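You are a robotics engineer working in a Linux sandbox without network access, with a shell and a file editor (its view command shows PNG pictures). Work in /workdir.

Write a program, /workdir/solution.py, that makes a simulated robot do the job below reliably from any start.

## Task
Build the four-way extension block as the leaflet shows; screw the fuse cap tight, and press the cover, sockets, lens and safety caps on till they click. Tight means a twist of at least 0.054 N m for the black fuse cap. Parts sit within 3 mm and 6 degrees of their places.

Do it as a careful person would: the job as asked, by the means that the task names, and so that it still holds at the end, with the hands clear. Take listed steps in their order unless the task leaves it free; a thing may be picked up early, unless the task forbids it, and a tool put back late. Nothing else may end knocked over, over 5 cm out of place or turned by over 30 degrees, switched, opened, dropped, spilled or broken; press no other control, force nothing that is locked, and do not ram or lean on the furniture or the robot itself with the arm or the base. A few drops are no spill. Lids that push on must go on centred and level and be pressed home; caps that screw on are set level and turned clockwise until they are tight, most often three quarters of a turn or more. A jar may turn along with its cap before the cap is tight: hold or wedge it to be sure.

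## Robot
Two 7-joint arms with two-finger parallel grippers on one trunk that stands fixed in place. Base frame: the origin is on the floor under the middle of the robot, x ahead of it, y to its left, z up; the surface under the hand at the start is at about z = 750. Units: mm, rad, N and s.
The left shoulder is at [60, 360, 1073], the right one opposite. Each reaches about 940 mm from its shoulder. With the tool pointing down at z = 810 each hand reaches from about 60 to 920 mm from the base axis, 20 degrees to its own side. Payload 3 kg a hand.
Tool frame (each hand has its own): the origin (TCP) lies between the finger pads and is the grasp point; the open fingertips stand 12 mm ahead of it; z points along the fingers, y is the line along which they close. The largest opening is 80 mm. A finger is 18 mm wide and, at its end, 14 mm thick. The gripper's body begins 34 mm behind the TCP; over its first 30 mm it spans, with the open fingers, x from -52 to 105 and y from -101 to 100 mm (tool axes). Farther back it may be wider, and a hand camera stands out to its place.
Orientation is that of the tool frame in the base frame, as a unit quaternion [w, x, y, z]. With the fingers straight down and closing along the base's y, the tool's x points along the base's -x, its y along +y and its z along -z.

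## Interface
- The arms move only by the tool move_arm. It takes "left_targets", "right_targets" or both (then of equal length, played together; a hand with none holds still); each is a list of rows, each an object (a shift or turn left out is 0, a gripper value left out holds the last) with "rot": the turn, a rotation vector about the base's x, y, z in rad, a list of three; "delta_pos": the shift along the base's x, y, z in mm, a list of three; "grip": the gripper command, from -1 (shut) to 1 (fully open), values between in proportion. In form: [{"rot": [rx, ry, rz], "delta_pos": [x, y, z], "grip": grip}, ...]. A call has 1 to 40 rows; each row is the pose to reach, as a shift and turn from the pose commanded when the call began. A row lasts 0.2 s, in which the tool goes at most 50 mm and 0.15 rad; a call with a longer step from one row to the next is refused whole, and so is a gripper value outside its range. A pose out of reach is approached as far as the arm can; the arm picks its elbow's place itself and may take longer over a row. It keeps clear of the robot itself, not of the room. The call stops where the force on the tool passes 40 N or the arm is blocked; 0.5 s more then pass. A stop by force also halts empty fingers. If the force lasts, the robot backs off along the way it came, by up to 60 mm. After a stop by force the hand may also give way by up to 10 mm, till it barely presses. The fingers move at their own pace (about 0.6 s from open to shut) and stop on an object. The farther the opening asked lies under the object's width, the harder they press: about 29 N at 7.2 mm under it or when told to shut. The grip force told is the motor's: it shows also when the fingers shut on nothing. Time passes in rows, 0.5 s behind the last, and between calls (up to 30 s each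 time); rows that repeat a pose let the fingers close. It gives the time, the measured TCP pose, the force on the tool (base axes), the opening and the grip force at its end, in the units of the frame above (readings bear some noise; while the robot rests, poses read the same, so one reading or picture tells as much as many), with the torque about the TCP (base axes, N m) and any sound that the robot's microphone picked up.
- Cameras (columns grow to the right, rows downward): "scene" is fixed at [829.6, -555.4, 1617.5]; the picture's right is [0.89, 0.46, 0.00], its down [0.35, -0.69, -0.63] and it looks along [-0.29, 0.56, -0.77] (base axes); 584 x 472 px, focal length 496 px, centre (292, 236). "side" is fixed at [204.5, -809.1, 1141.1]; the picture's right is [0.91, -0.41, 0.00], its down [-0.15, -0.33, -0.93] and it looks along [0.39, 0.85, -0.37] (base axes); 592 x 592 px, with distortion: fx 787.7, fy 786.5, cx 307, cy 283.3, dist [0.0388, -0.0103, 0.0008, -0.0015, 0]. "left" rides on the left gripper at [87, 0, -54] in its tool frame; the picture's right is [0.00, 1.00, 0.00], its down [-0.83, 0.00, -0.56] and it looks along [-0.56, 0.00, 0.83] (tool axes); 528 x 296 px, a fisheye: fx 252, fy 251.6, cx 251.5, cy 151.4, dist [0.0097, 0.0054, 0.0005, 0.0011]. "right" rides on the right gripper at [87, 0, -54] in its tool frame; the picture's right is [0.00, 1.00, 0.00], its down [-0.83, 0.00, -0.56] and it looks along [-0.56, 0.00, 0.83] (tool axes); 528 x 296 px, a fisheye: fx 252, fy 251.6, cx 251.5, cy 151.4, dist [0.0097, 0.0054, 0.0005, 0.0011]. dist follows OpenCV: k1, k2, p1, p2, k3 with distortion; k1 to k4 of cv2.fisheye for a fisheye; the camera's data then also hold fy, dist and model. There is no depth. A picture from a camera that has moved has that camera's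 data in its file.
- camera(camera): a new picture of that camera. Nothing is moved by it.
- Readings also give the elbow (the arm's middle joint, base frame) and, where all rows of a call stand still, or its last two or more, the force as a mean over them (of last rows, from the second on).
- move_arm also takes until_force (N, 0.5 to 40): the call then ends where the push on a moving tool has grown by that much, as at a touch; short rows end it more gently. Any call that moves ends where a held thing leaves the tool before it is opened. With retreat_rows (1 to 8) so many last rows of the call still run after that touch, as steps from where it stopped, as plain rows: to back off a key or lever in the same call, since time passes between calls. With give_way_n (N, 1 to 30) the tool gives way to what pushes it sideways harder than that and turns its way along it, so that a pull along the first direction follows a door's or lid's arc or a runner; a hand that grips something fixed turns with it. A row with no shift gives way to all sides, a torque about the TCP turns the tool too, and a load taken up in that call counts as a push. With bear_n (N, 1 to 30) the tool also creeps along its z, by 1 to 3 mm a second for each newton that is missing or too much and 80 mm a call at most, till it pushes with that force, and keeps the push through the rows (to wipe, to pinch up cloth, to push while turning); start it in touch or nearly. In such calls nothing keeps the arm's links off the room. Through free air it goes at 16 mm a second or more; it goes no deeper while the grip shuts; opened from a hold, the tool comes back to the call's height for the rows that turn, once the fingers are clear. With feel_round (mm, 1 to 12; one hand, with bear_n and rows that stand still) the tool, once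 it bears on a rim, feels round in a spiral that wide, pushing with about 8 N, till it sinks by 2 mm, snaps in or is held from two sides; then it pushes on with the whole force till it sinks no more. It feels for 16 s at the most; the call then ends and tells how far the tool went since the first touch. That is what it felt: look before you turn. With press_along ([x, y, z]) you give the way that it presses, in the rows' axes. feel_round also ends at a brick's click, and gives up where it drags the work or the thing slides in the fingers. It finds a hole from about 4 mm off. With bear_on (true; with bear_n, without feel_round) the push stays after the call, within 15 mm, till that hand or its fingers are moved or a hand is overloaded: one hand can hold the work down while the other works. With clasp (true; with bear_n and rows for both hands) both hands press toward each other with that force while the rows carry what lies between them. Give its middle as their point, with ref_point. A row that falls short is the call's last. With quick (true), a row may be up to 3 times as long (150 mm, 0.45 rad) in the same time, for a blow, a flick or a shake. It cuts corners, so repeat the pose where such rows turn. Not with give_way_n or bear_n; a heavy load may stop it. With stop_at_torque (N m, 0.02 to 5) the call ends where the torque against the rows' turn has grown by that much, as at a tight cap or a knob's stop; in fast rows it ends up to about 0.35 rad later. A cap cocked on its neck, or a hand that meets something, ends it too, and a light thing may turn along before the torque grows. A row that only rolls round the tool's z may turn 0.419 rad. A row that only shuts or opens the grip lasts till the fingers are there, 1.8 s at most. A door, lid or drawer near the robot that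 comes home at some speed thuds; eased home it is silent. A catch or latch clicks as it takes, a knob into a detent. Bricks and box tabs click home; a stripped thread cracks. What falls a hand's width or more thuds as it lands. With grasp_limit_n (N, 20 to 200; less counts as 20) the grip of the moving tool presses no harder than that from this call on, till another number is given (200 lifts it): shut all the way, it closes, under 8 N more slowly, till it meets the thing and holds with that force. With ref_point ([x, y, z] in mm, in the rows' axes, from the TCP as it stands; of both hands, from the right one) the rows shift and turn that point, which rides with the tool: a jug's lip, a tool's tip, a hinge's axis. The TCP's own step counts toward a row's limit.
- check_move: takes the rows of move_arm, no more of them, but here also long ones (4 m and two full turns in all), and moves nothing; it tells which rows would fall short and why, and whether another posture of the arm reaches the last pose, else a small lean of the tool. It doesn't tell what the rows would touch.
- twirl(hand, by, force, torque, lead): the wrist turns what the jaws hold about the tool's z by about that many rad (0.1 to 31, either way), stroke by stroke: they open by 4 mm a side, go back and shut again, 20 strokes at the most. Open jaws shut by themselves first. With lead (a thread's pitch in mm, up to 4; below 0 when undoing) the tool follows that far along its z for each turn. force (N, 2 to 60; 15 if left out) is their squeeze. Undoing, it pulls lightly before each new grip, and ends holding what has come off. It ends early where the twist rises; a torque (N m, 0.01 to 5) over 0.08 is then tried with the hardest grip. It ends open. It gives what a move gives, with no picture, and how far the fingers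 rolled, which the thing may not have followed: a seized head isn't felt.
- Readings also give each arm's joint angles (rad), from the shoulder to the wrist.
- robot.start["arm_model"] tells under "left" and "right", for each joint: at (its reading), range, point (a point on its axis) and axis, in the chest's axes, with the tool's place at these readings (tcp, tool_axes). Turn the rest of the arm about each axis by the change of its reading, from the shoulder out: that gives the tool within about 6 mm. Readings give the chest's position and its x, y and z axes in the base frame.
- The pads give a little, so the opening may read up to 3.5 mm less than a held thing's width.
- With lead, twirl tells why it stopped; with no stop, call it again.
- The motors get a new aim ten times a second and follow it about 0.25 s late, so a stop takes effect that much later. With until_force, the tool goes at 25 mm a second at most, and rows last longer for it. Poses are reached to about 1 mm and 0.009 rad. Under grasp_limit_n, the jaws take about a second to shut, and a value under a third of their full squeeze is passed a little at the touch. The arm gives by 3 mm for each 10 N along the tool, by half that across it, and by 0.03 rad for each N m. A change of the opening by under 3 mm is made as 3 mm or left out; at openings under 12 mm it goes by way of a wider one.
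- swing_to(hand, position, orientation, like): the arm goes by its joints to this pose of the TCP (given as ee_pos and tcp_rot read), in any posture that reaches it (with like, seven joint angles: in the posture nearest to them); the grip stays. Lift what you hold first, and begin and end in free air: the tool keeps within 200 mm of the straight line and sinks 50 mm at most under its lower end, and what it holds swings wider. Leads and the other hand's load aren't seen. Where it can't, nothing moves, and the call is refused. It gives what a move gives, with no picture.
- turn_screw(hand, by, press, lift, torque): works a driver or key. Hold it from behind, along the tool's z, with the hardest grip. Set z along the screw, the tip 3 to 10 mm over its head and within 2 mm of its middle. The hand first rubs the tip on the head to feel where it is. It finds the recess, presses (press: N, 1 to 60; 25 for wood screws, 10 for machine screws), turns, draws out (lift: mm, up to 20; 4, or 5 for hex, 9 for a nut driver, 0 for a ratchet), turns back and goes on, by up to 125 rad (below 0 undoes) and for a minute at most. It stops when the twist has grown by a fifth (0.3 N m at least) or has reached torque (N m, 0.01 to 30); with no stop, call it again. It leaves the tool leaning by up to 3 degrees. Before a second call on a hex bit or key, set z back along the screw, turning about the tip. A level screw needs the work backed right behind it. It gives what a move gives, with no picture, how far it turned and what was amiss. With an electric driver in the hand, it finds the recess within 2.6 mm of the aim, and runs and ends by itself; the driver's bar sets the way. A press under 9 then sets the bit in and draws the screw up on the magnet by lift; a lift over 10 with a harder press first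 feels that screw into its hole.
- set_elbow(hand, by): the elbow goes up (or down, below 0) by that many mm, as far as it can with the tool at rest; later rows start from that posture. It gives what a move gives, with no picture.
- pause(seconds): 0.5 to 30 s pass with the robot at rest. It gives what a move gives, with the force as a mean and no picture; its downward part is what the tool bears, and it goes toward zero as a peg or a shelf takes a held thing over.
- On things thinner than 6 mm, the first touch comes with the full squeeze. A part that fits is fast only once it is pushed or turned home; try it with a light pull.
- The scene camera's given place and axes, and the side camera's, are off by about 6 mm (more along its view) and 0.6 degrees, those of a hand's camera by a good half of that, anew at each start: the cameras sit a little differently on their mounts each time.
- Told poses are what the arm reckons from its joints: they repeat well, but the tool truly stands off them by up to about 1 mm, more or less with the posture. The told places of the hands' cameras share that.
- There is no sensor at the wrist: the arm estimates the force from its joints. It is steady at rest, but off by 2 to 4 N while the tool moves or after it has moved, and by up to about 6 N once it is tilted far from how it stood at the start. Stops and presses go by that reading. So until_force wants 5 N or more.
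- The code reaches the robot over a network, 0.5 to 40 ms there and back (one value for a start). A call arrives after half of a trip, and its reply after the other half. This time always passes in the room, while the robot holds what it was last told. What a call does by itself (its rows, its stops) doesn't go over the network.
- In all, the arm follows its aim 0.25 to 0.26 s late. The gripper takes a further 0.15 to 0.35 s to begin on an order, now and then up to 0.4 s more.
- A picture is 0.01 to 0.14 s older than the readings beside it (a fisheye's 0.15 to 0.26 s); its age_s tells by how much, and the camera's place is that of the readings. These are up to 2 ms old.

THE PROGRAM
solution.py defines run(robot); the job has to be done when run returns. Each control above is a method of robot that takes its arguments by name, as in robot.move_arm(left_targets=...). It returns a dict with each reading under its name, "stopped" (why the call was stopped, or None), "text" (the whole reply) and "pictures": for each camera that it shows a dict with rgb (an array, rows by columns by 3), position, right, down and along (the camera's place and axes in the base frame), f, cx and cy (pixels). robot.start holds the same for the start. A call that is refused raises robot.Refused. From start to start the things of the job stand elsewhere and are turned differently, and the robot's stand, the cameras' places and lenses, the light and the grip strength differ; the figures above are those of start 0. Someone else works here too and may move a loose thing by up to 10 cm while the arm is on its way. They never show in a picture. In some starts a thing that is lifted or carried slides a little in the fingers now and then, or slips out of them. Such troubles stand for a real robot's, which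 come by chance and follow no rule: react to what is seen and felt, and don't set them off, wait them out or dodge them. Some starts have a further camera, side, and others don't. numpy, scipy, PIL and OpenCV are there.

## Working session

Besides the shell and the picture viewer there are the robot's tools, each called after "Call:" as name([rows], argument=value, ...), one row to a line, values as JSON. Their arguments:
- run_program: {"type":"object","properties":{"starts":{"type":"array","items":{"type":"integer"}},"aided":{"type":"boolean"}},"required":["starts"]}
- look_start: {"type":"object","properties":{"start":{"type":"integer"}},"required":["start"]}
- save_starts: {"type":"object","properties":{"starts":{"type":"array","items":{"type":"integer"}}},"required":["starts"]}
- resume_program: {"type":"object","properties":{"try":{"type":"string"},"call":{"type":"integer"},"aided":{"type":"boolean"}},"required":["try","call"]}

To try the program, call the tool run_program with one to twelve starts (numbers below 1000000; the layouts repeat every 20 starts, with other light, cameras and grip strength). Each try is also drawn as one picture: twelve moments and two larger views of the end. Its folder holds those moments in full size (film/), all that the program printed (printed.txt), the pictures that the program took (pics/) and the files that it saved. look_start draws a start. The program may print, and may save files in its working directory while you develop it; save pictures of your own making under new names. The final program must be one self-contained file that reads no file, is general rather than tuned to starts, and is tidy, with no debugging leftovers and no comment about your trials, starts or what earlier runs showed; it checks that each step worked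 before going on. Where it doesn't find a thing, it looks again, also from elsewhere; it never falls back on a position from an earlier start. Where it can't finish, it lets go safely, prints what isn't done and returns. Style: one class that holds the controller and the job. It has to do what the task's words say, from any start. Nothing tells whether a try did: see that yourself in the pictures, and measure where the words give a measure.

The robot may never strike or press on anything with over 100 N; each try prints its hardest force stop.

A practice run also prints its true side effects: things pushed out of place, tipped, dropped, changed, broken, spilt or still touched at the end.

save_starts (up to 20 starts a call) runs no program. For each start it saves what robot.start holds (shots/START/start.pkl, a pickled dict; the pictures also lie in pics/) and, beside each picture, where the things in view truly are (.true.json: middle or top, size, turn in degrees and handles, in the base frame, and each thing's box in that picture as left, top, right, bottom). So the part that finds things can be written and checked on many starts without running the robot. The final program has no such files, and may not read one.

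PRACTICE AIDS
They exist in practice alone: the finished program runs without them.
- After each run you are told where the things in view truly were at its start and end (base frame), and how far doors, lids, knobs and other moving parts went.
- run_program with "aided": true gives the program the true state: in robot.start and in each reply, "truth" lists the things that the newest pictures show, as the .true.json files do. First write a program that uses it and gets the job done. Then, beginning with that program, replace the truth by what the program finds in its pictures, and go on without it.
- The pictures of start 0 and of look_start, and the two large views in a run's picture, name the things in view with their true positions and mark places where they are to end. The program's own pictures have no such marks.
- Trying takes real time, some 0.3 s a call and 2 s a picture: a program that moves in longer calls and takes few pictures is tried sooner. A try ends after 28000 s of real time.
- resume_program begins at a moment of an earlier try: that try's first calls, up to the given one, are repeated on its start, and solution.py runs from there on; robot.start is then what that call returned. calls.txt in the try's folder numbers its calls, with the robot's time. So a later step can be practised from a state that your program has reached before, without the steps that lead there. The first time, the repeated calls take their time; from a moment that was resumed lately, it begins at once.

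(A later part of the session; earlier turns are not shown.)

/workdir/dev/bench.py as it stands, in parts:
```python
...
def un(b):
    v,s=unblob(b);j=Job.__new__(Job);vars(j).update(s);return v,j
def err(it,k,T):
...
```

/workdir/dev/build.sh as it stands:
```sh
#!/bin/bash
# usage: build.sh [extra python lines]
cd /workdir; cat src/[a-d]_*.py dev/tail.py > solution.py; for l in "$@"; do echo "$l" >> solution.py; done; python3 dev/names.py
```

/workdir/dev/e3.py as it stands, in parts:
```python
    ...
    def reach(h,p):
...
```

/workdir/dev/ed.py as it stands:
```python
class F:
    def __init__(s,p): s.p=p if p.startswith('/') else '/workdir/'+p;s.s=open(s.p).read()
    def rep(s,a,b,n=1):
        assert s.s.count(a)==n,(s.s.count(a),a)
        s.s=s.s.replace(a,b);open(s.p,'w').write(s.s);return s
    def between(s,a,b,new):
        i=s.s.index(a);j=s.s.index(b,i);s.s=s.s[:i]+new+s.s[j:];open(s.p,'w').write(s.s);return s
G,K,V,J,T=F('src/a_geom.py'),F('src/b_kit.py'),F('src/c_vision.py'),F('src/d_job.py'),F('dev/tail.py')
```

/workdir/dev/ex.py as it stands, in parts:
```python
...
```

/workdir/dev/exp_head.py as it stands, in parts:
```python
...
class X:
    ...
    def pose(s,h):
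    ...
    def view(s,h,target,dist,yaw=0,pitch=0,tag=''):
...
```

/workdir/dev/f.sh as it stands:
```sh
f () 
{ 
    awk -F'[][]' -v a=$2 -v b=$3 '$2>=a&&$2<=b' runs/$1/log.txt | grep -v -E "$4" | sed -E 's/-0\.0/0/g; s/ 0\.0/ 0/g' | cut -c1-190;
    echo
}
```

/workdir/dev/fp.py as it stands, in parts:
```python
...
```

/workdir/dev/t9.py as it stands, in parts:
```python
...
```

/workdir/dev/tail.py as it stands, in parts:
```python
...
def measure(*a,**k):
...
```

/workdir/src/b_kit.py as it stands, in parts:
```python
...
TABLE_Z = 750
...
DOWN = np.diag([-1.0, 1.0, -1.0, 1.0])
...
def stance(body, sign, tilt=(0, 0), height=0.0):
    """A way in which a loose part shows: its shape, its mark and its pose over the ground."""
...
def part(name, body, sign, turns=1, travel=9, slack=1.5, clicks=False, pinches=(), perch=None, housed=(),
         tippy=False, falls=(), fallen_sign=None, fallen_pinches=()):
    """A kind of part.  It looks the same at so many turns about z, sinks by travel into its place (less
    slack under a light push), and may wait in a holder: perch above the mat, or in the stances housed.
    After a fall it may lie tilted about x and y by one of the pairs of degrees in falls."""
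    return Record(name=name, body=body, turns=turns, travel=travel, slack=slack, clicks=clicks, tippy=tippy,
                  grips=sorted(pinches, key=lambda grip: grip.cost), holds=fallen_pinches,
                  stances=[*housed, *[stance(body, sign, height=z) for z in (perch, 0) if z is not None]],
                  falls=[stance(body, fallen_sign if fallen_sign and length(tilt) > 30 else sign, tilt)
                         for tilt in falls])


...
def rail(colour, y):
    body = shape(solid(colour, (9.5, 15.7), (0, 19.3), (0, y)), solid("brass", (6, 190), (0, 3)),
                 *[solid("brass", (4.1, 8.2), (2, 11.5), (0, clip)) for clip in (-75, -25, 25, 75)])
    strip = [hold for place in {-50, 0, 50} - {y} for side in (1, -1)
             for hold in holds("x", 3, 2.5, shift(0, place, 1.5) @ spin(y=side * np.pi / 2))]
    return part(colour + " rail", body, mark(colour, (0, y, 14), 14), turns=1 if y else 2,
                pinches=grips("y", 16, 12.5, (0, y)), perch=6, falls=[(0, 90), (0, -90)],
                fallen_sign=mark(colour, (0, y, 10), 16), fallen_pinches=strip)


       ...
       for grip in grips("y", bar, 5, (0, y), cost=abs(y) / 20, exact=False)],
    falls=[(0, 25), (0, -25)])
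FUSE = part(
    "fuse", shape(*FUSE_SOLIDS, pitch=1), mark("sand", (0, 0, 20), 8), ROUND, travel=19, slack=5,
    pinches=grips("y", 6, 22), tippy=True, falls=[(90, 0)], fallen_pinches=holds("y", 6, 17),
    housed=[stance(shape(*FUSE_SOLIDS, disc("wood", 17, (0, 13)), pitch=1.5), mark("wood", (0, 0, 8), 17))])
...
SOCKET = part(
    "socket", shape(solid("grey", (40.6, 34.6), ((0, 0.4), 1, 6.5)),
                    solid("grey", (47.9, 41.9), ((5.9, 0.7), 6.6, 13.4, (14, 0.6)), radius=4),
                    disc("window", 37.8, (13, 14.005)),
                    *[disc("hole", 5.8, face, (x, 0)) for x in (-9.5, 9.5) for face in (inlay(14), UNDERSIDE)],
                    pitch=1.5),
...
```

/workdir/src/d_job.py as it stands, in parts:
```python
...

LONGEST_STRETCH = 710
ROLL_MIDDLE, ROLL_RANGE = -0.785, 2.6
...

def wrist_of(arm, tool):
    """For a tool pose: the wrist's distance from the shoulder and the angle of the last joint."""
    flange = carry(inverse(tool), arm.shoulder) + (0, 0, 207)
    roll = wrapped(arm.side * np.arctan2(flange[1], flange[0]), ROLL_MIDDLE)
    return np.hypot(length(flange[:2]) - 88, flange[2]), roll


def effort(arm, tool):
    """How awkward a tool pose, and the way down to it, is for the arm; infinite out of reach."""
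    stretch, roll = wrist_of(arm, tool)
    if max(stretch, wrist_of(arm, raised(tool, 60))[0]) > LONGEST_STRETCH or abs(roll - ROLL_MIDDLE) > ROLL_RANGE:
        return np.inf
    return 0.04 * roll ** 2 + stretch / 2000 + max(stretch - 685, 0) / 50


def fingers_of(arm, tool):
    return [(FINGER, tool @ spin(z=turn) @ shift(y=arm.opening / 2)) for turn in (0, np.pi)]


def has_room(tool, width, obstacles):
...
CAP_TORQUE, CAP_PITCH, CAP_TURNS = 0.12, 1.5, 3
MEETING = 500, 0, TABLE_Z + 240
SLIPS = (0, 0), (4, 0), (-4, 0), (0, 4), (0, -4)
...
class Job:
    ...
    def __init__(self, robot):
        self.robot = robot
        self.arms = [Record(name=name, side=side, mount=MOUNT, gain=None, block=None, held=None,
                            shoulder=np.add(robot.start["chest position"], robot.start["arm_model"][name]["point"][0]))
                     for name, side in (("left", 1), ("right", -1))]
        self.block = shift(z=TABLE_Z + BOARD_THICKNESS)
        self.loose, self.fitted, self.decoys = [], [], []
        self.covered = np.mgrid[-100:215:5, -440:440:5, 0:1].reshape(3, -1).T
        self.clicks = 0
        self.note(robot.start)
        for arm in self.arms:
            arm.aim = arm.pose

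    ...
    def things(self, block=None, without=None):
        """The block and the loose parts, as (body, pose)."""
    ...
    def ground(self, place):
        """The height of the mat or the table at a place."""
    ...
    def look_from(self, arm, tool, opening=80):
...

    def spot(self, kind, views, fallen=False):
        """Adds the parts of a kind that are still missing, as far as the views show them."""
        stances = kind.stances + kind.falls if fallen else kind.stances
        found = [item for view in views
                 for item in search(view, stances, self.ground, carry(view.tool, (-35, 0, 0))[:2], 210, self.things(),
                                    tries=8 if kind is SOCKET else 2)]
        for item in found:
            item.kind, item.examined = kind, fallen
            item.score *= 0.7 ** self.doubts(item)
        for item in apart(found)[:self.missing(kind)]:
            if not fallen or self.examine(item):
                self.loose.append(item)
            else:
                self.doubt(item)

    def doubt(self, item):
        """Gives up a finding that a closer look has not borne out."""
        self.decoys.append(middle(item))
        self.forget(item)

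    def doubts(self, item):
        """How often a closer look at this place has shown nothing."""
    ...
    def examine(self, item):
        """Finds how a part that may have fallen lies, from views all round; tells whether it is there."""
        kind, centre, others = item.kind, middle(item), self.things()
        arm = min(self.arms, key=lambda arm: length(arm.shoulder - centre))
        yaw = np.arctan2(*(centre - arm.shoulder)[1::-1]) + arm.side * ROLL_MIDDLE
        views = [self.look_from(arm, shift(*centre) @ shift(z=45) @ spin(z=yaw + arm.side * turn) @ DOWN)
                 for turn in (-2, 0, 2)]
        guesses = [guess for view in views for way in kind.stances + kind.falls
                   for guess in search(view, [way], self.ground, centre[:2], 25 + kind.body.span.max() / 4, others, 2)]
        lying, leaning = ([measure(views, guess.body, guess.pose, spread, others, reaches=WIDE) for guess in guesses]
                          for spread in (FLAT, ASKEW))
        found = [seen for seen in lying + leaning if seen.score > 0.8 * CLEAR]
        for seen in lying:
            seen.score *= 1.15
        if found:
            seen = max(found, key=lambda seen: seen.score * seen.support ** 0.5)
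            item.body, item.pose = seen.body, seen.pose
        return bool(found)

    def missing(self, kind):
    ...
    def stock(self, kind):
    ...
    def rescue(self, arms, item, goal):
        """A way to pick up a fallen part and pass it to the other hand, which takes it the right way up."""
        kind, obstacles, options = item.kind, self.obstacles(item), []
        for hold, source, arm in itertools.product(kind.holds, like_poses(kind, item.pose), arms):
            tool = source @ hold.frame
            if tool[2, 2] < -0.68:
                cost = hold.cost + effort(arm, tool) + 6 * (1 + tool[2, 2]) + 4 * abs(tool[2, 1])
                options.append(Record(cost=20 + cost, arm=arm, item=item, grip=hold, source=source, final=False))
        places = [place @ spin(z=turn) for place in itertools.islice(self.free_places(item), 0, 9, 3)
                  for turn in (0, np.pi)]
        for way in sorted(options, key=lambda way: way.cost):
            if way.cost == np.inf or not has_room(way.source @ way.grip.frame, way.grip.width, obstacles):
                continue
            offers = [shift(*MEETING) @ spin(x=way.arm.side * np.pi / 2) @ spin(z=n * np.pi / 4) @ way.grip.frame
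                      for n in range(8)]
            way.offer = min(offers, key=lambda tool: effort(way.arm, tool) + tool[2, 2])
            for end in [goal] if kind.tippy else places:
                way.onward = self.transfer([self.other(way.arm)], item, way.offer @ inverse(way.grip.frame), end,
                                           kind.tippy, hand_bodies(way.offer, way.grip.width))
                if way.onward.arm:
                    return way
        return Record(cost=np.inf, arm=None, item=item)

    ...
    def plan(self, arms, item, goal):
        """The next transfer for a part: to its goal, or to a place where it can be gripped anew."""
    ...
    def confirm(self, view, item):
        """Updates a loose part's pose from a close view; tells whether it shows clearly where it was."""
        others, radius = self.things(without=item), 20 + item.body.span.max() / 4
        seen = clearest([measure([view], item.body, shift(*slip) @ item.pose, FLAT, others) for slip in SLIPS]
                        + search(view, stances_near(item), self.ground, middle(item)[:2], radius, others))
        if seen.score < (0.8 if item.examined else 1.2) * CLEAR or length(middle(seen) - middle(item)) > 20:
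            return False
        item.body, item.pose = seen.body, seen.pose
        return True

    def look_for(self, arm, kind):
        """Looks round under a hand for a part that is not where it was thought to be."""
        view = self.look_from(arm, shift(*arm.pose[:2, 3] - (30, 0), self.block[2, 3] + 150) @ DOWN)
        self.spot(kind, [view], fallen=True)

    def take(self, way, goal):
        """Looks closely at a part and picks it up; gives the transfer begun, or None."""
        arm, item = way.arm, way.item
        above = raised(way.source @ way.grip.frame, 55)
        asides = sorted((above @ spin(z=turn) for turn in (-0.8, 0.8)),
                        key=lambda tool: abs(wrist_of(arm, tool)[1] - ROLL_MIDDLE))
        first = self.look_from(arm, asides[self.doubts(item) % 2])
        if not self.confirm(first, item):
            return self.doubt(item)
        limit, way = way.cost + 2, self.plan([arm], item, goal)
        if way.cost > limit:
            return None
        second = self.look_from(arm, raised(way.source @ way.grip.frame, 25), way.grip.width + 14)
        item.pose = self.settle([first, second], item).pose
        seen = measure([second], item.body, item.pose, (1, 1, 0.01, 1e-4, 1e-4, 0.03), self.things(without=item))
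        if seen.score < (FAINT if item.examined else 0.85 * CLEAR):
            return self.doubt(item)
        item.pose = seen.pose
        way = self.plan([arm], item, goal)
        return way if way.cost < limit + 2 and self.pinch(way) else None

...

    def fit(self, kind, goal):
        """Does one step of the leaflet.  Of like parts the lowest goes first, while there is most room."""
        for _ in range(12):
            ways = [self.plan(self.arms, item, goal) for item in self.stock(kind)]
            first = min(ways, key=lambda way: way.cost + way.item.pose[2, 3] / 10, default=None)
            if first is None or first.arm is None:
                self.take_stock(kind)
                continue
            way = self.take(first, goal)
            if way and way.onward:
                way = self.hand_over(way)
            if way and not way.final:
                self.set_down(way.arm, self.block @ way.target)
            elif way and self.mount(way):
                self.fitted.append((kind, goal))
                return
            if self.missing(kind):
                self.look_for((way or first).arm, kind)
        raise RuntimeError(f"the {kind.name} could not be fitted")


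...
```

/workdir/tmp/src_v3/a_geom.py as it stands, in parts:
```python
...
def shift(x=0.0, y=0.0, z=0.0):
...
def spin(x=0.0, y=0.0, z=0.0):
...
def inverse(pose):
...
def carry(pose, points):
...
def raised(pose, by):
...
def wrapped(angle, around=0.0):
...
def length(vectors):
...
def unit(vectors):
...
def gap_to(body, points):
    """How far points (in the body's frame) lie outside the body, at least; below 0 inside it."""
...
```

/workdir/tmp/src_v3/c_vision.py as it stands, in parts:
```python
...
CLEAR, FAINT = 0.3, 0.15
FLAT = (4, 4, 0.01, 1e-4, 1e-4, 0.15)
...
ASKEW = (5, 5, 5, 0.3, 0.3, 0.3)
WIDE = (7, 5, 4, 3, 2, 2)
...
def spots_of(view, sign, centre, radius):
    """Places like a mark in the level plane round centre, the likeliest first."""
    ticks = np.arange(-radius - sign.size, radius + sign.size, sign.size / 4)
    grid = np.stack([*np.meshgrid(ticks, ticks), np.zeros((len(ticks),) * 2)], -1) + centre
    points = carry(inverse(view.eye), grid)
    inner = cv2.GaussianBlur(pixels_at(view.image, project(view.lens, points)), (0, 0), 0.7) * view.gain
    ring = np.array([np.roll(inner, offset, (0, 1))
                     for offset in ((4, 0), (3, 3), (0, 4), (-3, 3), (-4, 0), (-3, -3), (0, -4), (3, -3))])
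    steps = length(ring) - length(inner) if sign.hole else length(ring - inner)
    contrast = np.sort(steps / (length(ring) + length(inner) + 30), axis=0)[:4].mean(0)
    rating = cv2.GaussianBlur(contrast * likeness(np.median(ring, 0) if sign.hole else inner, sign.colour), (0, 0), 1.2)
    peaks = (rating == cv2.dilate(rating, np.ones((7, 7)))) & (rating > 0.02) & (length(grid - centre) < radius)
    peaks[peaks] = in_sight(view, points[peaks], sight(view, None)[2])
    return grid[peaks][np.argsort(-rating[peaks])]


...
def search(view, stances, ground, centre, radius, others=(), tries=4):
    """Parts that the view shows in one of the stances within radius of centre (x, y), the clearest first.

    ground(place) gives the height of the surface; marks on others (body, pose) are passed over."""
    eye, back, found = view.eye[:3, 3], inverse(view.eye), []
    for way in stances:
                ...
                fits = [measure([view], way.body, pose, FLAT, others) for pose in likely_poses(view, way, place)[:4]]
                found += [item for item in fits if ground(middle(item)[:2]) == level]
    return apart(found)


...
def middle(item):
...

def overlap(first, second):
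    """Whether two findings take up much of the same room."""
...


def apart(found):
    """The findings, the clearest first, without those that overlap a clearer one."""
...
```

View /workdir/tmp/m.png

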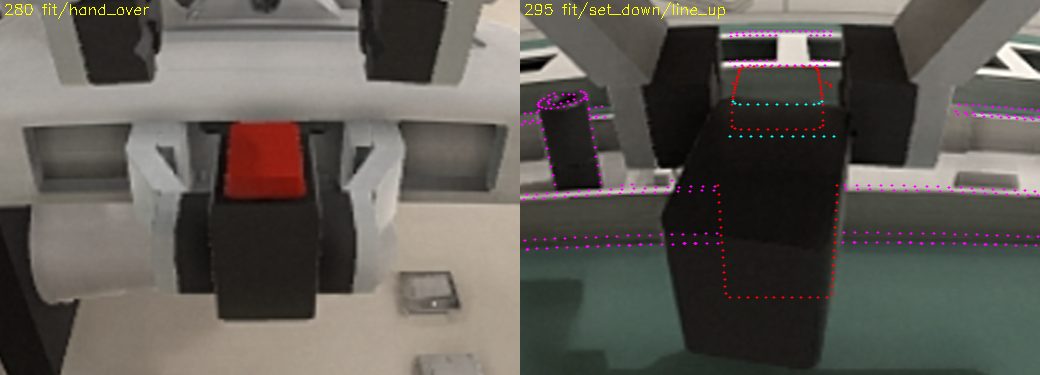

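```bash
cd /workdir/dev && cat > e_.py <<'E'
from ed import *
J.between('def wrist_of','def fingers_of','''def wrist_of(arm, tool):
    """For a tool pose: the wrist's distance from the shoulder and, with the elbow up, the last joint's angle."""
    shoulder = carry(inverse(tool), arm.shoulder) + (0, 0, 207)
    stretch = np.hypot(length(shoulder[:2]) - 88, shoulder[2])
    slope = np.arccos(np.clip((stretch ** 2 + FOREARM ** 2 - UPPER_ARM ** 2) / (2 * FOREARM * stretch), 0.3, 1))
    forearm = shoulder + stretch * np.tan(slope) * tool[2, :3]
    return stretch, wrapped(arm.side * np.arctan2(forearm[1], forearm[0]), ROLL_MIDDLE)


def effort(arm, tool):
    """How awkward a tool pose, and the way down to it, is for the arm; infinite out of reach."""
    stretch, roll = wrist_of(arm, tool)
    roll_range = ROLL_RANGE - 0.6 * (tool[2, 2] > -0.5)
    if max(stretch, wrist_of(arm, raised(tool, 60))[0]) > LONGEST_STRETCH or abs(roll - ROLL_MIDDLE) > roll_range:
        return np.inf
    return 0.04 * roll ** 2 + stretch / 2000 + max(stretch - 685, 0) / 50


''')
J.rep('LONGEST_STRETCH = 710','UPPER_ARM, FOREARM, LONGEST_STRETCH = 327, 393, 710')
J.rep('MEETING = 500, 0, TABLE_Z + 240','MEETING = np.array([480, -60, TABLE_Z + 230])')
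J.between('            offers = [shift','            for end in [goal]','''            lean = way.arm.side * max(np.arcsin(np.clip(way.grip.frame[2, 2], -1, 1)), 0)
            offers = [shift(*MEETING) @ spin(x=lean) @ spin(z=n * np.pi / 4) @ way.grip.frame for n in range(8)]
            handy = unit(MEETING - way.arm.shoulder) - (0, 0, 3)
            way.offer = min(offers, key=lambda tool: effort(way.arm, tool) - 2 * tool[:3, 2] @ handy)
''')
V.rep('''                found += [item for item in fits if ground(middle(item)[:2]) == level]
    return apart(found)''','''                found += [item for item in fits if ground(middle(item)[:2]) == level]
    return apart(item for item in found
                 if item.score > FAINT and all(share_in(item, *other) < 0.25 for other in others))''')
V.between('def overlap','def apart','''def share_in(item, body, pose):
    """The share of a finding that lies in a body, or nearly so."""
    return np.mean(gap_to(body, carry(inverse(pose) @ item.pose, item.body.faces[::3, :3])) < 2)


def overlap(first, second):
    """Whether two findings take up much of the same room."""
    return max(share_in(first, second.body, second.pose), share_in(second, first.body, first.pose)) > 0.3


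''')
K.rep('''tippy=True, falls=[(90, 0)], fallen_pinches''','''tippy=True, falls=[(0, 0), (90, 0)], fallen_pinches''')
K.rep('''stances=[*housed, *[stance(body, sign, height=z) for z in (perch, 0) if z is not None]],''','''stances=housed or [stance(body, sign, height=z) for z in (perch, 0) if z is not None],''')
J.between('    def spot(','    def doubt(','''    def spot(self, kind, views, fallen=False):
        """Adds the parts of a kind that are still missing, as far as the views show them."""
        stances = kind.stances + kind.falls if fallen else kind.stances
        tries = 14 if fallen and kind is FUSE else 8 if kind is SOCKET else 2 + fallen
        found = [item for view in views for item in
                 search(view, stances, self.ground, carry(view.tool, (-35, 0, 0))[:2], 210, self.things(), tries)]
        for item in found:
            item.kind, item.examined = kind, fallen
            item.score *= 0.7 ** self.doubts(item) * (1 + 0.4 * (fallen and length(middle(item) - self.lost_at) < 130))
        for item in apart(found)[:self.missing(kind) + fallen]:
            if self.missing(kind) and (not fallen or self.examine(item)):
                self.loose.append(item)
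            elif self.missing(kind):
                self.doubt(item)

''')
J.rep('''        self.clicks = 0
''','''        self.clicks, self.lost_at = 0, np.zeros(3)
''')
J.rep('''        view = self.look_from(arm, shift(*arm.pose[:2, 3] - (30, 0), self.block[2, 3] + 150) @ DOWN)
        self.spot(kind, [view], fallen=True)''','''        self.lost_at = np.r_[arm.pose[:2, 3], self.block[2, 3]]
        views = [self.look_from(arm, shift(*self.lost_at) @ spin(z=arm.side * yaw) @ shift(-30, 0, 150) @ DOWN)
                 for yaw in (-1.6, 0)]
        self.spot(kind, views, fallen=True)''')
J.between('    def fit(self','            first = min(ways','''    def fit(self, kind, goal):
        """Does one step of the leaflet.  Of like parts, one that lies at the goal goes first, then the lowest."""
        for _ in range(12):
            there = [item for item in self.stock(kind) if length((item.pose - self.block @ goal)[:3, 3]) < 30]
            ways = [self.plan(self.arms, item, goal) for item in there or self.stock(kind)]
''')
E
python3 e_.py; sed -i 's/j=Job.__new__(Job);vars(j).update(s)/j=Job.__new__(Job);j.lost_at=np.zeros(3);vars(j).update(s)/' lib3.py bench.py; export OMP_NUM_THREADS=1; (python3 tplan.py 3 7 8 13 14 16 > ../tmp/b1.txt 2>&1 &); sed -i 's/tries=6/tries=14/' t9.py; python3 t9.py; timeout 280 python3 fp.py 2; cat ../tmp/b1.txt
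```

```text
inlet 90:NONE 0s | 90:l w28 c20.6 t0 > w28 c2.9 0s | 90:NONE 0s | 90:l w20 c21.5 t15 > w20 c1.4 0s | 180:l w20 c20.3 t0 > w28 c1.7 0s
switch 90:l w26 c20.6 t0 > w26 c2.9 0s | 90:l w20 c20.2 t0 > w20 c4.4 1s | 180:l w20 c20.3 t0 > w26 c0.6 0s
brown rail 90:l w3 c20.4 t0 > w16 c0.6 0s | 90:NONE 0s
green rail 90:l w3 c20.3 t0 > w16 c2.9 0s | 90:l w3 c20.2 t0 > w16 c2.9 0s
cover 25:l w13 c1.6 t25 direct 0s | 25:l w13 c1.8 t25 direct 0s
fuse 0:l w6 c0.5 t0 direct 0s | 90:l w6 c21.2 t0 > w6 c1.6 2s
fuse cap 90:r w21 c22.0 t15 > w21 c0.5 12s | 180:r w21 c20.2 t0 > w21 c0.6 2s
lens 55:r w13 c1.2 t48 direct 0s | 90:r w6 c21.0 t0 > w13 c1.3 5s | 180:r w6 c20.3 t0 > w13 c0.5 3s
socket 25:r w48 c0.6 t25 direct 0s | 25:r w42 c0.5 t25 direct 0s | 180:r w42 c20.2 t0 > w48 c0.7 2s | 155:r w48 c20.3 t5 > w42 c0.5 2s | 155:r w42 c20.4 t5 > w48 c0.5 1s
safety cap 34:r w24 c2.1 t34 direct 0s | 134:r w23.5 c20.3 t1 > w11.5 c0.8 0s | 180:r w23.5 c20.4 t0 > w11.5 c0.6 0s
3 (730.0 0.0) 3s blue rail l c2.1 w16 t14; cover r c4.5 w13 t28; fuse cap r c3.8 w21 t7 RELAY(-76.0 0.0); lens r c1.3 w13 t7
7 (680.0 -50.0) 2s blue rail l c1.9 w16 t14; cover r c1.3 w58 t7
8 (730.0 150.0) 6s inlet l c1.4 w28 t7; cover l c2.3 w13 t7; fuse cap r c5.0 w21 t21 RELAY(-76.0 -160.0); lens r c14.4 w13 t14 RELAY(-76.0 -160.0); socket l c1.4 w42 t7; socket r c1.3 w48 t7; socket r c3.4 w42 t0 RELAY(-76.0 -240.0)
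13 (680.0 50.0) 2s cover l c1.4 w58 t7
14 (680.0 150.0) 4s fuse cap r c3.5 w21 t7 RELAY(-76.0 -160.0); lens r c3.9 w13 t28
16 (630.0 150.0) 4s fuse cap r c3.1 w21 t0 RELAY(-76.0 -160.0); lens r c1.9 w13 t14Traceback (most recent call last):
  File "/workdir/dev/t9.py", line 4, in <module>
    j=Job.__new__(Job);vars(j).update(st);v=V[-1];way=FUSE.stances[1];c=carry(v.tool,(-35,0,0))[:2]
                                                      ~~~~~~~~~~~~^^^
IndexError: list index out of range
```

```bash
cd /workdir; source dev/f.sh; for a in "41 186 270" "44 160 300" "56 98 175" "46 310 380" "54 272 345" "75 240 262"; do set -- $a; echo $1; f 018_start$1 $2 $3 "~|spot (sa|so|le|fu|sw|gr|bl)|opening|block|release|pinch/lower" | sed -E 's/F \([^)]*\)//; s/-> \([^)]*\)//'| cut -c1-130; done
```

```text
41
[190]    bring/travel l t300 (590.7 311.8 836.4)  op 0 E294 EMULATED: the held thing left the tool 
[192]  MOUNT FAILED
[211]  EXAMINE False brown rail tilt 0 (586.6 336.9 778.5) T-err(4.6 0.9 -6.5) yaw 4 Ttilt 8
[211] spot brown rail NONE
[246] spot cover 0.79 (739.0 100.3 762.8|0.0 0 0.1)
[263]  EXAMINE True brown rail tilt 4 (583.5 336.5 781.6) T-err(1.5 0.5 -3.4) yaw 0 Ttilt 8
[263] spot brown rail 0.34 (583.9 335.9 772.0|-3.5 -2.2 0.3)
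[266]  confirm True 0.49 0.49 (584.3 336.0 772.0|-3.5 -2.2 1.7)
[269]  settle 0.32<<0.57 (582.7 335.5 775.2|-7.6 -1.0 -0.2)
[269]  pinch left final cost 0.5 w16 s0.60 (582.5 388.3 792.8|-7.6 -1.0 -0.2)  T-err(0.5 0.8 -0.3) yaw -0 Ttilt 8

44
[163]    bring/travel l t245 (537.5 298.0 835.7)  op 0 E285 EMULATED: the held thing left the tool 
[165]  MOUNT FAILED
[186]  EXAMINE False brown rail tilt 0 (536.7 314.9 772.2) T-err(6.7 1.9 -9.8) yaw 4 Ttilt 6
[186] spot brown rail NONE
[222] spot cover 0.74 (689.9 49.5 762.6|0.0 0 -0.1)
[239]  EXAMINE False brown rail tilt 0 (540.5 318.6 772.2) T-err(10.5 5.6 -9.8) yaw 6 Ttilt 6
[239] spot brown rail NONE
[275] spot cover 0.76 (689.6 49.6 762.6|0.0 0 -0.2)
[292]  EXAMINE True brown rail tilt 3 (531.5 313.0 779.8) T-err(1.5 0 -2.2) yaw 1 Ttilt 6
[292] spot brown rail 0.23 (531.7 312.5 770.1|-2.8 -1.0 0.9)
[296]  confirm True 0.46 0.46 (531.9 312.9 770.1|-2.8 -1.0 1.4)
[299]  settle 0.26<<0.50 (530.4 312.3 773.7|-6.1 -1.1 0.1)
[299]  pinch left final cost 0.5 w16 s0.52 (530.1 364.4 792.8|-6.1 -1.1 0)  T-err(0.4 0.1 1.3) yaw 0 Ttilt 6

56
[100]    bring/travel l t167 (725.5 458.5 833.7)  op 0 E340 EMULATED: the held thing left the tool 
[102]  MOUNT FAILED
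[122]  EXAMINE False inlet tilt 180 (902.7 368.1 761.6) T-err(180.7 -85.9 -11.4) yaw 167 Ttilt 0
[122] spot inlet NONE
[156] spot cover 0.84 (739.9 150.1 761.9|0.0 0 0)
[156] spot brown rail 0.51 (573.8 455.1 767.9|0.0 0 0)
[173]  EXAMINE True inlet tilt 0 (722.1 454.6 773.6) T-err(0.1 0.6 0.6) yaw 0 Ttilt 0
[173] spot inlet 0.72 (722.1 454.6 761.9|0.0 0 0.4)

46
[313]    bring/travel l t484 (631.5 -0.3 829.2)  op 0 E188 EMULATED: the held thing left the tool 
[315]  MOUNT FAILED
[339]  EXAMINE True cover tilt 20 (688.3 -42.4 780.6) T-err(0.3 -41.4 3.6) yaw 0 Ttilt 16
[339] spot cover 0.30 (685.7 -42.4 773.6|0.1 20.2 0.4)
[343]  confirm False 0.26 0.28 (685.7 -42.4 773.6|0.1 20.2 0.4)
[343]  TAKE FAILED 0.10
[365]  EXAMINE True cover tilt 22 (687.0 1.2 781.9) T-err(-1.0 2.2 4.9) yaw 0 Ttilt 16
[365] spot cover 0.27 (684.2 1.2 775.0|0.0 22.0 0.1)
[373]  confirm True 0.41 0.41 (685.5 0.4 775.0|0.0 22.0 0.3)
[376]  settle 0.27<<0.72 (686.5 -1.3 771.2|0.2 16.7 0.4)
[376]  pinch right final cost 1.9 w13 s0.74 (692.6 -4.4 791.3|0.2 16.7 0.4)  T-err(0.7 -0.4 1.4) yaw 0 Ttilt 16

54
[274]  confirm True 0.58 0.60 (788.5 150.3 762.5|0 0 0.1)
[278]  settle 0.22>0.24 (788.8 149.7 761.6|0 0 0)
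[278]  TAKE FAILED 00
[296]  EXAMINE True cover tilt 0 (868.0 151.9 768.8) T-err(-1.0 -0.1 -0.2) yaw -0 Ttilt 0
[296] spot cover 0.58 (867.9 151.9 761.2|0.0 0.3 -7.0)
[300]  confirm True 0.81 0.81 (867.8 152.0 761.2|0.0 0.3 -7.1)
[303]  settle 0.76>0.80 (867.9 152.2 761.5|0.0 0 -7.1)
[303]  pinch left final cost 3.1 w13 s0.78 (867.7 149.3 784.4|-1.7 -13.9 -7.1)  T-err(-0.9 0.2 0) yaw -0 Ttilt 0
[309]    bring/travel l t506 (711.0 147.3 834.6)  op 0 E189 EMULATED: the held thing left the tool 
[311]  MOUNT FAILED
[332]  EXAMINE True cover tilt 8 (754.4 150.2 773.0) T-err(-0.6 -0.8 -1.0) yaw 0 Ttilt 8
[332] spot cover 0.27 (753.3 150.2 765.5|0.3 8.5 -2.7)
[337]  confirm True 0.85 0.85 (753.5 150.3 765.5|0.2 8.5 -2.7)
[340]  settle 0.43<<0.84 (753.6 150.2 765.4|0.2 8.1 -2.6)
[340]  pinch left final cost 1.6 w13 s0.83 (756.4 147.1 786.2|0.4 8.1 -2.6)  T-err(-0.4 -0.8 -1.2) yaw 0 Ttilt 8

75
[246]  held 0.60>0.60 0.60>0.61 (0.0 0 0|0 0 0) T-err(0.8 0.1 0.4) yaw 0 Ttilt 0
[250]  held 0.60>0.61 0.60>0.61 (0.2 0 0|-0.1 0 0) T-err(0.1 0.5 0.4) yaw 0 Ttilt 0
[250]  seat (646.4 -151.7 790.3)
[251]    mount/insert l t372 (646.6 -150.7 802.3)  op 15.0 E131  
[252]    insert/lower l t374 (646.6 -151.0 791.6)  op 15.0 E130 touch 
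[257]  inspect 0.27<<0.60 (-0.5 1.9 4.2|2.4 -1.8 0.3) misfit 8.6 T-err(0.5 -1.8 -3.9) yaw -1 Ttilt 2
[257]  MOUNT FAILED
```

```bash
cd /workdir/dev && cat > e_.py <<'E'
from ed import *
K.rep('falls=[(0, 90), (0, -90)],\n                fallen_sign','falls=[(7, 0), (-7, 0), (0, 90), (0, -90)],\n                fallen_sign')
K.rep('falls=[(0, 25), (0, -25)])','falls=[(7, 0), (0, 15), (0, -15), (0, 30), (0, -30)])')
J.between('        lying, leaning = (','        for seen in lying','''        lying, leaning = ([measure(views, guess.body, guess.pose, spread, others, reaches=WIDE * 2)
                           for guess in guesses] for spread in (FLAT, ASKEW))
        found = [seen for seen in lying + leaning if seen.score > 0.8 * CLEAR]
''')
E
python3 e_.py; export OMP_NUM_THREADS=1; sed -i 's/FUSE.stances\[1\]/FUSE.falls[0]/' t9.py; (python3 t9.py > ../tmp/b1.txt &); python3 ex.py 018_start41:211:263 018_start44:186:239:408 018_start46:339:365 018_start54:332 | cut -c1-120; cat ../tmp/b1.txt; cd ..; dev/build.sh "NSLIP=3;POOL=POOL[5:]"
```

```text
018_start41 211 brown rail True tilt 8 T-err(0.5 0.9 -0.0) yaw -0 Ttilt 8 0.48 19s ('left', np.float64(0.5), 16, True, '
018_start41 263 brown rail True tilt 8 T-err(0.6 0.7 0.1) yaw -0 Ttilt 8 0.47 19s ('left', np.float64(0.5), 16, True, '(
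018_start44 186 brown rail True tilt 6 T-err(0.5 0.1 0.8) yaw -0 Ttilt 6 0.44 18s ('left', np.float64(0.5), 16, True, '(
018_start44 239 brown rail True tilt 6 T-err(0.5 0.0 0.8) yaw -0 Ttilt 6 0.42 18s ('left', np.float64(0.5), 16, True, '(
018_start44 408 cover True tilt 0 T-err(0.1 0.4 1.0) yaw 0 Ttilt 0 0.56 27s ('left', np.float64(1.6), 13, True, '(666.1 
018_start46 339 cover True tilt 16 T-err(0.9 -50.2 0.9) yaw 0 Ttilt 16 0.54 35s ('right', np.float64(1.6), 13, True, '(6
018_start46 365 cover True tilt 16 T-err(0.3 -0.5 0.4) yaw 0 Ttilt 16 0.76 37s ('right', np.float64(1.8), 13, True, '(69
018_start54 332 cover True tilt 8 T-err(-0.6 -0.8 -1.0) yaw 0 Ttilt 8 0.83 33s ('left', np.float64(1.6), 13, True, '(756
44 rank [29] 0.40/7/s54 0.35/257/s60 0.32/195/s20 0.28/93/s38 0.25/265/s57 (41.4 54.3)
47 rank [19] 0.51/1/s56 0.35/6/s58 0.28/68/s46 0.28/68/s55 0.21/254/s60 (37.8 47.4)
51 rank [38] 0.36/189/s42 0.36/61/s30 0.35/190/s40 0.32/187/s39 0.27/81/s46 (29.0 37.6)
52 rank [ 9 14] 0.60/1/s58 0.46/7/s59 0.35/168/s39 0.27/32/s50 0.21/68/s25 (38.3 52.8)
56 rank [14] 0.44/1/s59 0.34/190/s39 0.32/202/s32 0.30/177/s44 0.26/46/s51 (30.5 40.5)
75 rank [13] 0.52/0/s57 0.32/182/s39 0.30/53/s48 0.18/163/s42 0.17/195/s40 (26.9 35.2)
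```

```bash
cd /workdir/dev && cat > e_.py <<'E'
from ed import *
V.rep('''    steps = length(ring) - length(inner) if sign.hole else length(ring - inner)
''','''    blob = np.minimum(length(ring - inner), length((ring + np.roll(ring, 4, 0)) / 2 - inner))
    steps = length(ring) - length(inner) if sign.hole else blob
''')
J.between('        if seen.score < (0.8 if item.examined','    def look_for','''        there = seen.score > (0.8 if item.examined else 1.2) * CLEAR
        if there:
            item.body, item.pose = seen.body, seen.pose
        return there

''')
J.rep('tells whether it shows clearly where it was.','tells whether it shows clearly.')
J.rep('''        arm, item = way.arm, way.item
''','''        arm, item, expected = way.arm, way.item, middle(way.item)
''')
J.rep('        if way.cost > limit:','        if way.cost > limit or length(middle(item) - expected) > 20:')
E
python3 e_.py; export OMP_NUM_THREADS=1; (timeout 500 python3 bench.py survey > ../tmp/b1.txt 2>&1 &); python3 t9.py; timeout 450 python3 bench.py first | sed -E 's/ [4-9][0-9]\b//g'; sleep 200; cat ../tmp/b1.txt | sed -E 's/!\([5-9],[0-9]\)//g'
```

```text
44 rank [20] 0.46/1/s58 0.35/257/s60 0.32/7/s58 0.30/190/s27 0.28/93/s38 (41.4 54.3)
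47 rank [17] 0.51/1/s56 0.35/6/s58 0.31/67/s37 0.28/68/s46 0.19/90/s60 (37.8 47.4)
51 rank [27] 0.42/0/s57 0.36/189/s42 0.36/61/s30 0.35/190/s40 0.32/187/s39 (29.0 37.6)
52 rank [4] 0.60/1/s58 0.46/7/s59 0.34/168/s39 0.27/32/s50 0.23/36/s55 (38.3 52.8)
56 rank [10] 0.44/1/s59 0.34/190/s39 0.32/177/s44 0.30/177/s44 0.26/46/s51 (30.5 40.5)
75 rank [8] 0.52/0/s57 0.32/182/s39 0.30/53/s48 0.18/163/s42 0.15/52/s65 (26.9 35.2)
inlet 29!(51:89 3,1,t90) 31!(51:95 3,180,t90) 31!(51:191 4,89,t90) 29!(51:197 3,82,t90) 29!(51:203 3,87,t90) 14s
switch 7s
brown rail 5s
green rail!(49:294 12,2,t3) 6s
blue rail 5s
cover 13s
fuse 1s
fuse cap 1s
lens!(48:371 7,0,t0) 1s
socket 35!(40:536 6,3,t13) 19s
safety cap!(40:585 4,1,t0)!(43:467 3,1,t0) 37 9s
40 co77 sw72 gr66 bl66 br51 sa66 sa58 so85 so66 so56 so55 le68 in48 fu66 fu55  35s
41 co81 sw58 gr69 bl68 br47 sa67 sa66 so65 so65 so57 so56 le33 in65 fu65 fu60  35s
43 co81 sw61 gr68 bl64 br64 sa71 sa59!(1,14) so61 so59 so53 so47 le60 in48 fu64 fu56  32s
44 co76 sw62 gr69 bl66 br45 sa68 sa67 so61 so54 so51 so46 le57 in64 fu67 fu55  36s
45 co82 sw58 gr56 bl70 br49 sa68 sa66 so81 so66 so64 so63 le71 in67 fu69 fu54  32s
47 co74 sw69 gr67 bl63 br53 sa65 sa57!(3,8) so73 so63 so59 so56 le54 in63 fu66 fu57  38s
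48 co62 sw57 gr67 bl65 br43 sa70 sa50 so60 so57 so51 so49 le35 in60 fu51 fu49  34s
49 co86 sw65 gr69 bl68 br55 sa69 sa52 so70 so67 so60 so56 le65 in52 fu70 fu58  35s
50 co78 sw71 gr68 bl68 br57 sa65 sa53 so78 so68 so55 so52 le47 in48!(1,179) fu69 fu61  36s
```

```bash
cd /workdir && ls && ls src dev runs | head -150 && wc -l src/*.py
```

```text
dev
pics
runs
shots
solution.py
src
start0
tmp
dev:
bench.py
bias.py
build.sh
cam.py
cols.pkl
drops.py
e1.py
e2.py
e3.py
e_.py
ed.py
ev.py
ex.py
exp_head.py
exp_mech.py
f.sh
fp.py
fx.py
fz.py
g.pkl
geo.py
geofit.py
gf.py
lf.py
lib.py
lib2.py
lib3.py
mont.py
mounts.pkl
mv.py
names.py
parts0.py
q.py
samp.py
sc.py
sh.py
summ.py
t1.py
t2.py
t3.py
t4.py
t5.py
t6.py
t7.py
t8.py
t9.py
tail.py
th.py
tplan.py
x1.py
x2.py
x3.py

runs:
002_start0
003_start0
004_start0
005_start2
006_start20
006_start23
006_start24
006_start25
006_start28
006_start31
007_start2
008_start2
009_start2
010_start40
010_start41
010_start43
010_start44
010_start45
010_start47
010_start48
010_start49
010_start50
010_start51
010_start54
010_start56
011_start47
012_start47
013_start61
013_start62
013_start64
013_start65
013_start66
013_start67
013_start68
013_start70
013_start71
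013_start73
013_start75
013_start76
015_start41
015_start46
015_start49
015_start52
016_start77
016_start78
016_start79
016_start80
016_start81
016_start82
016_start83
016_start85
016_start88
016_start89
016_start92
016_start94
017_start62
017_start79
017_start83
017_start85
018_start41
018_start44
018_start46
018_start47
018_start49
018_start50
018_start51
018_start52
018_start54
018_start56
018_start75
018_start83

src:
a_geom.py
b_kit.py
c_vision.py
d_job.py
  182 src/a_geom.py
  185 src/b_kit.py
  307 src/c_vision.py
  715 src/d_job.py
 1389 total
```

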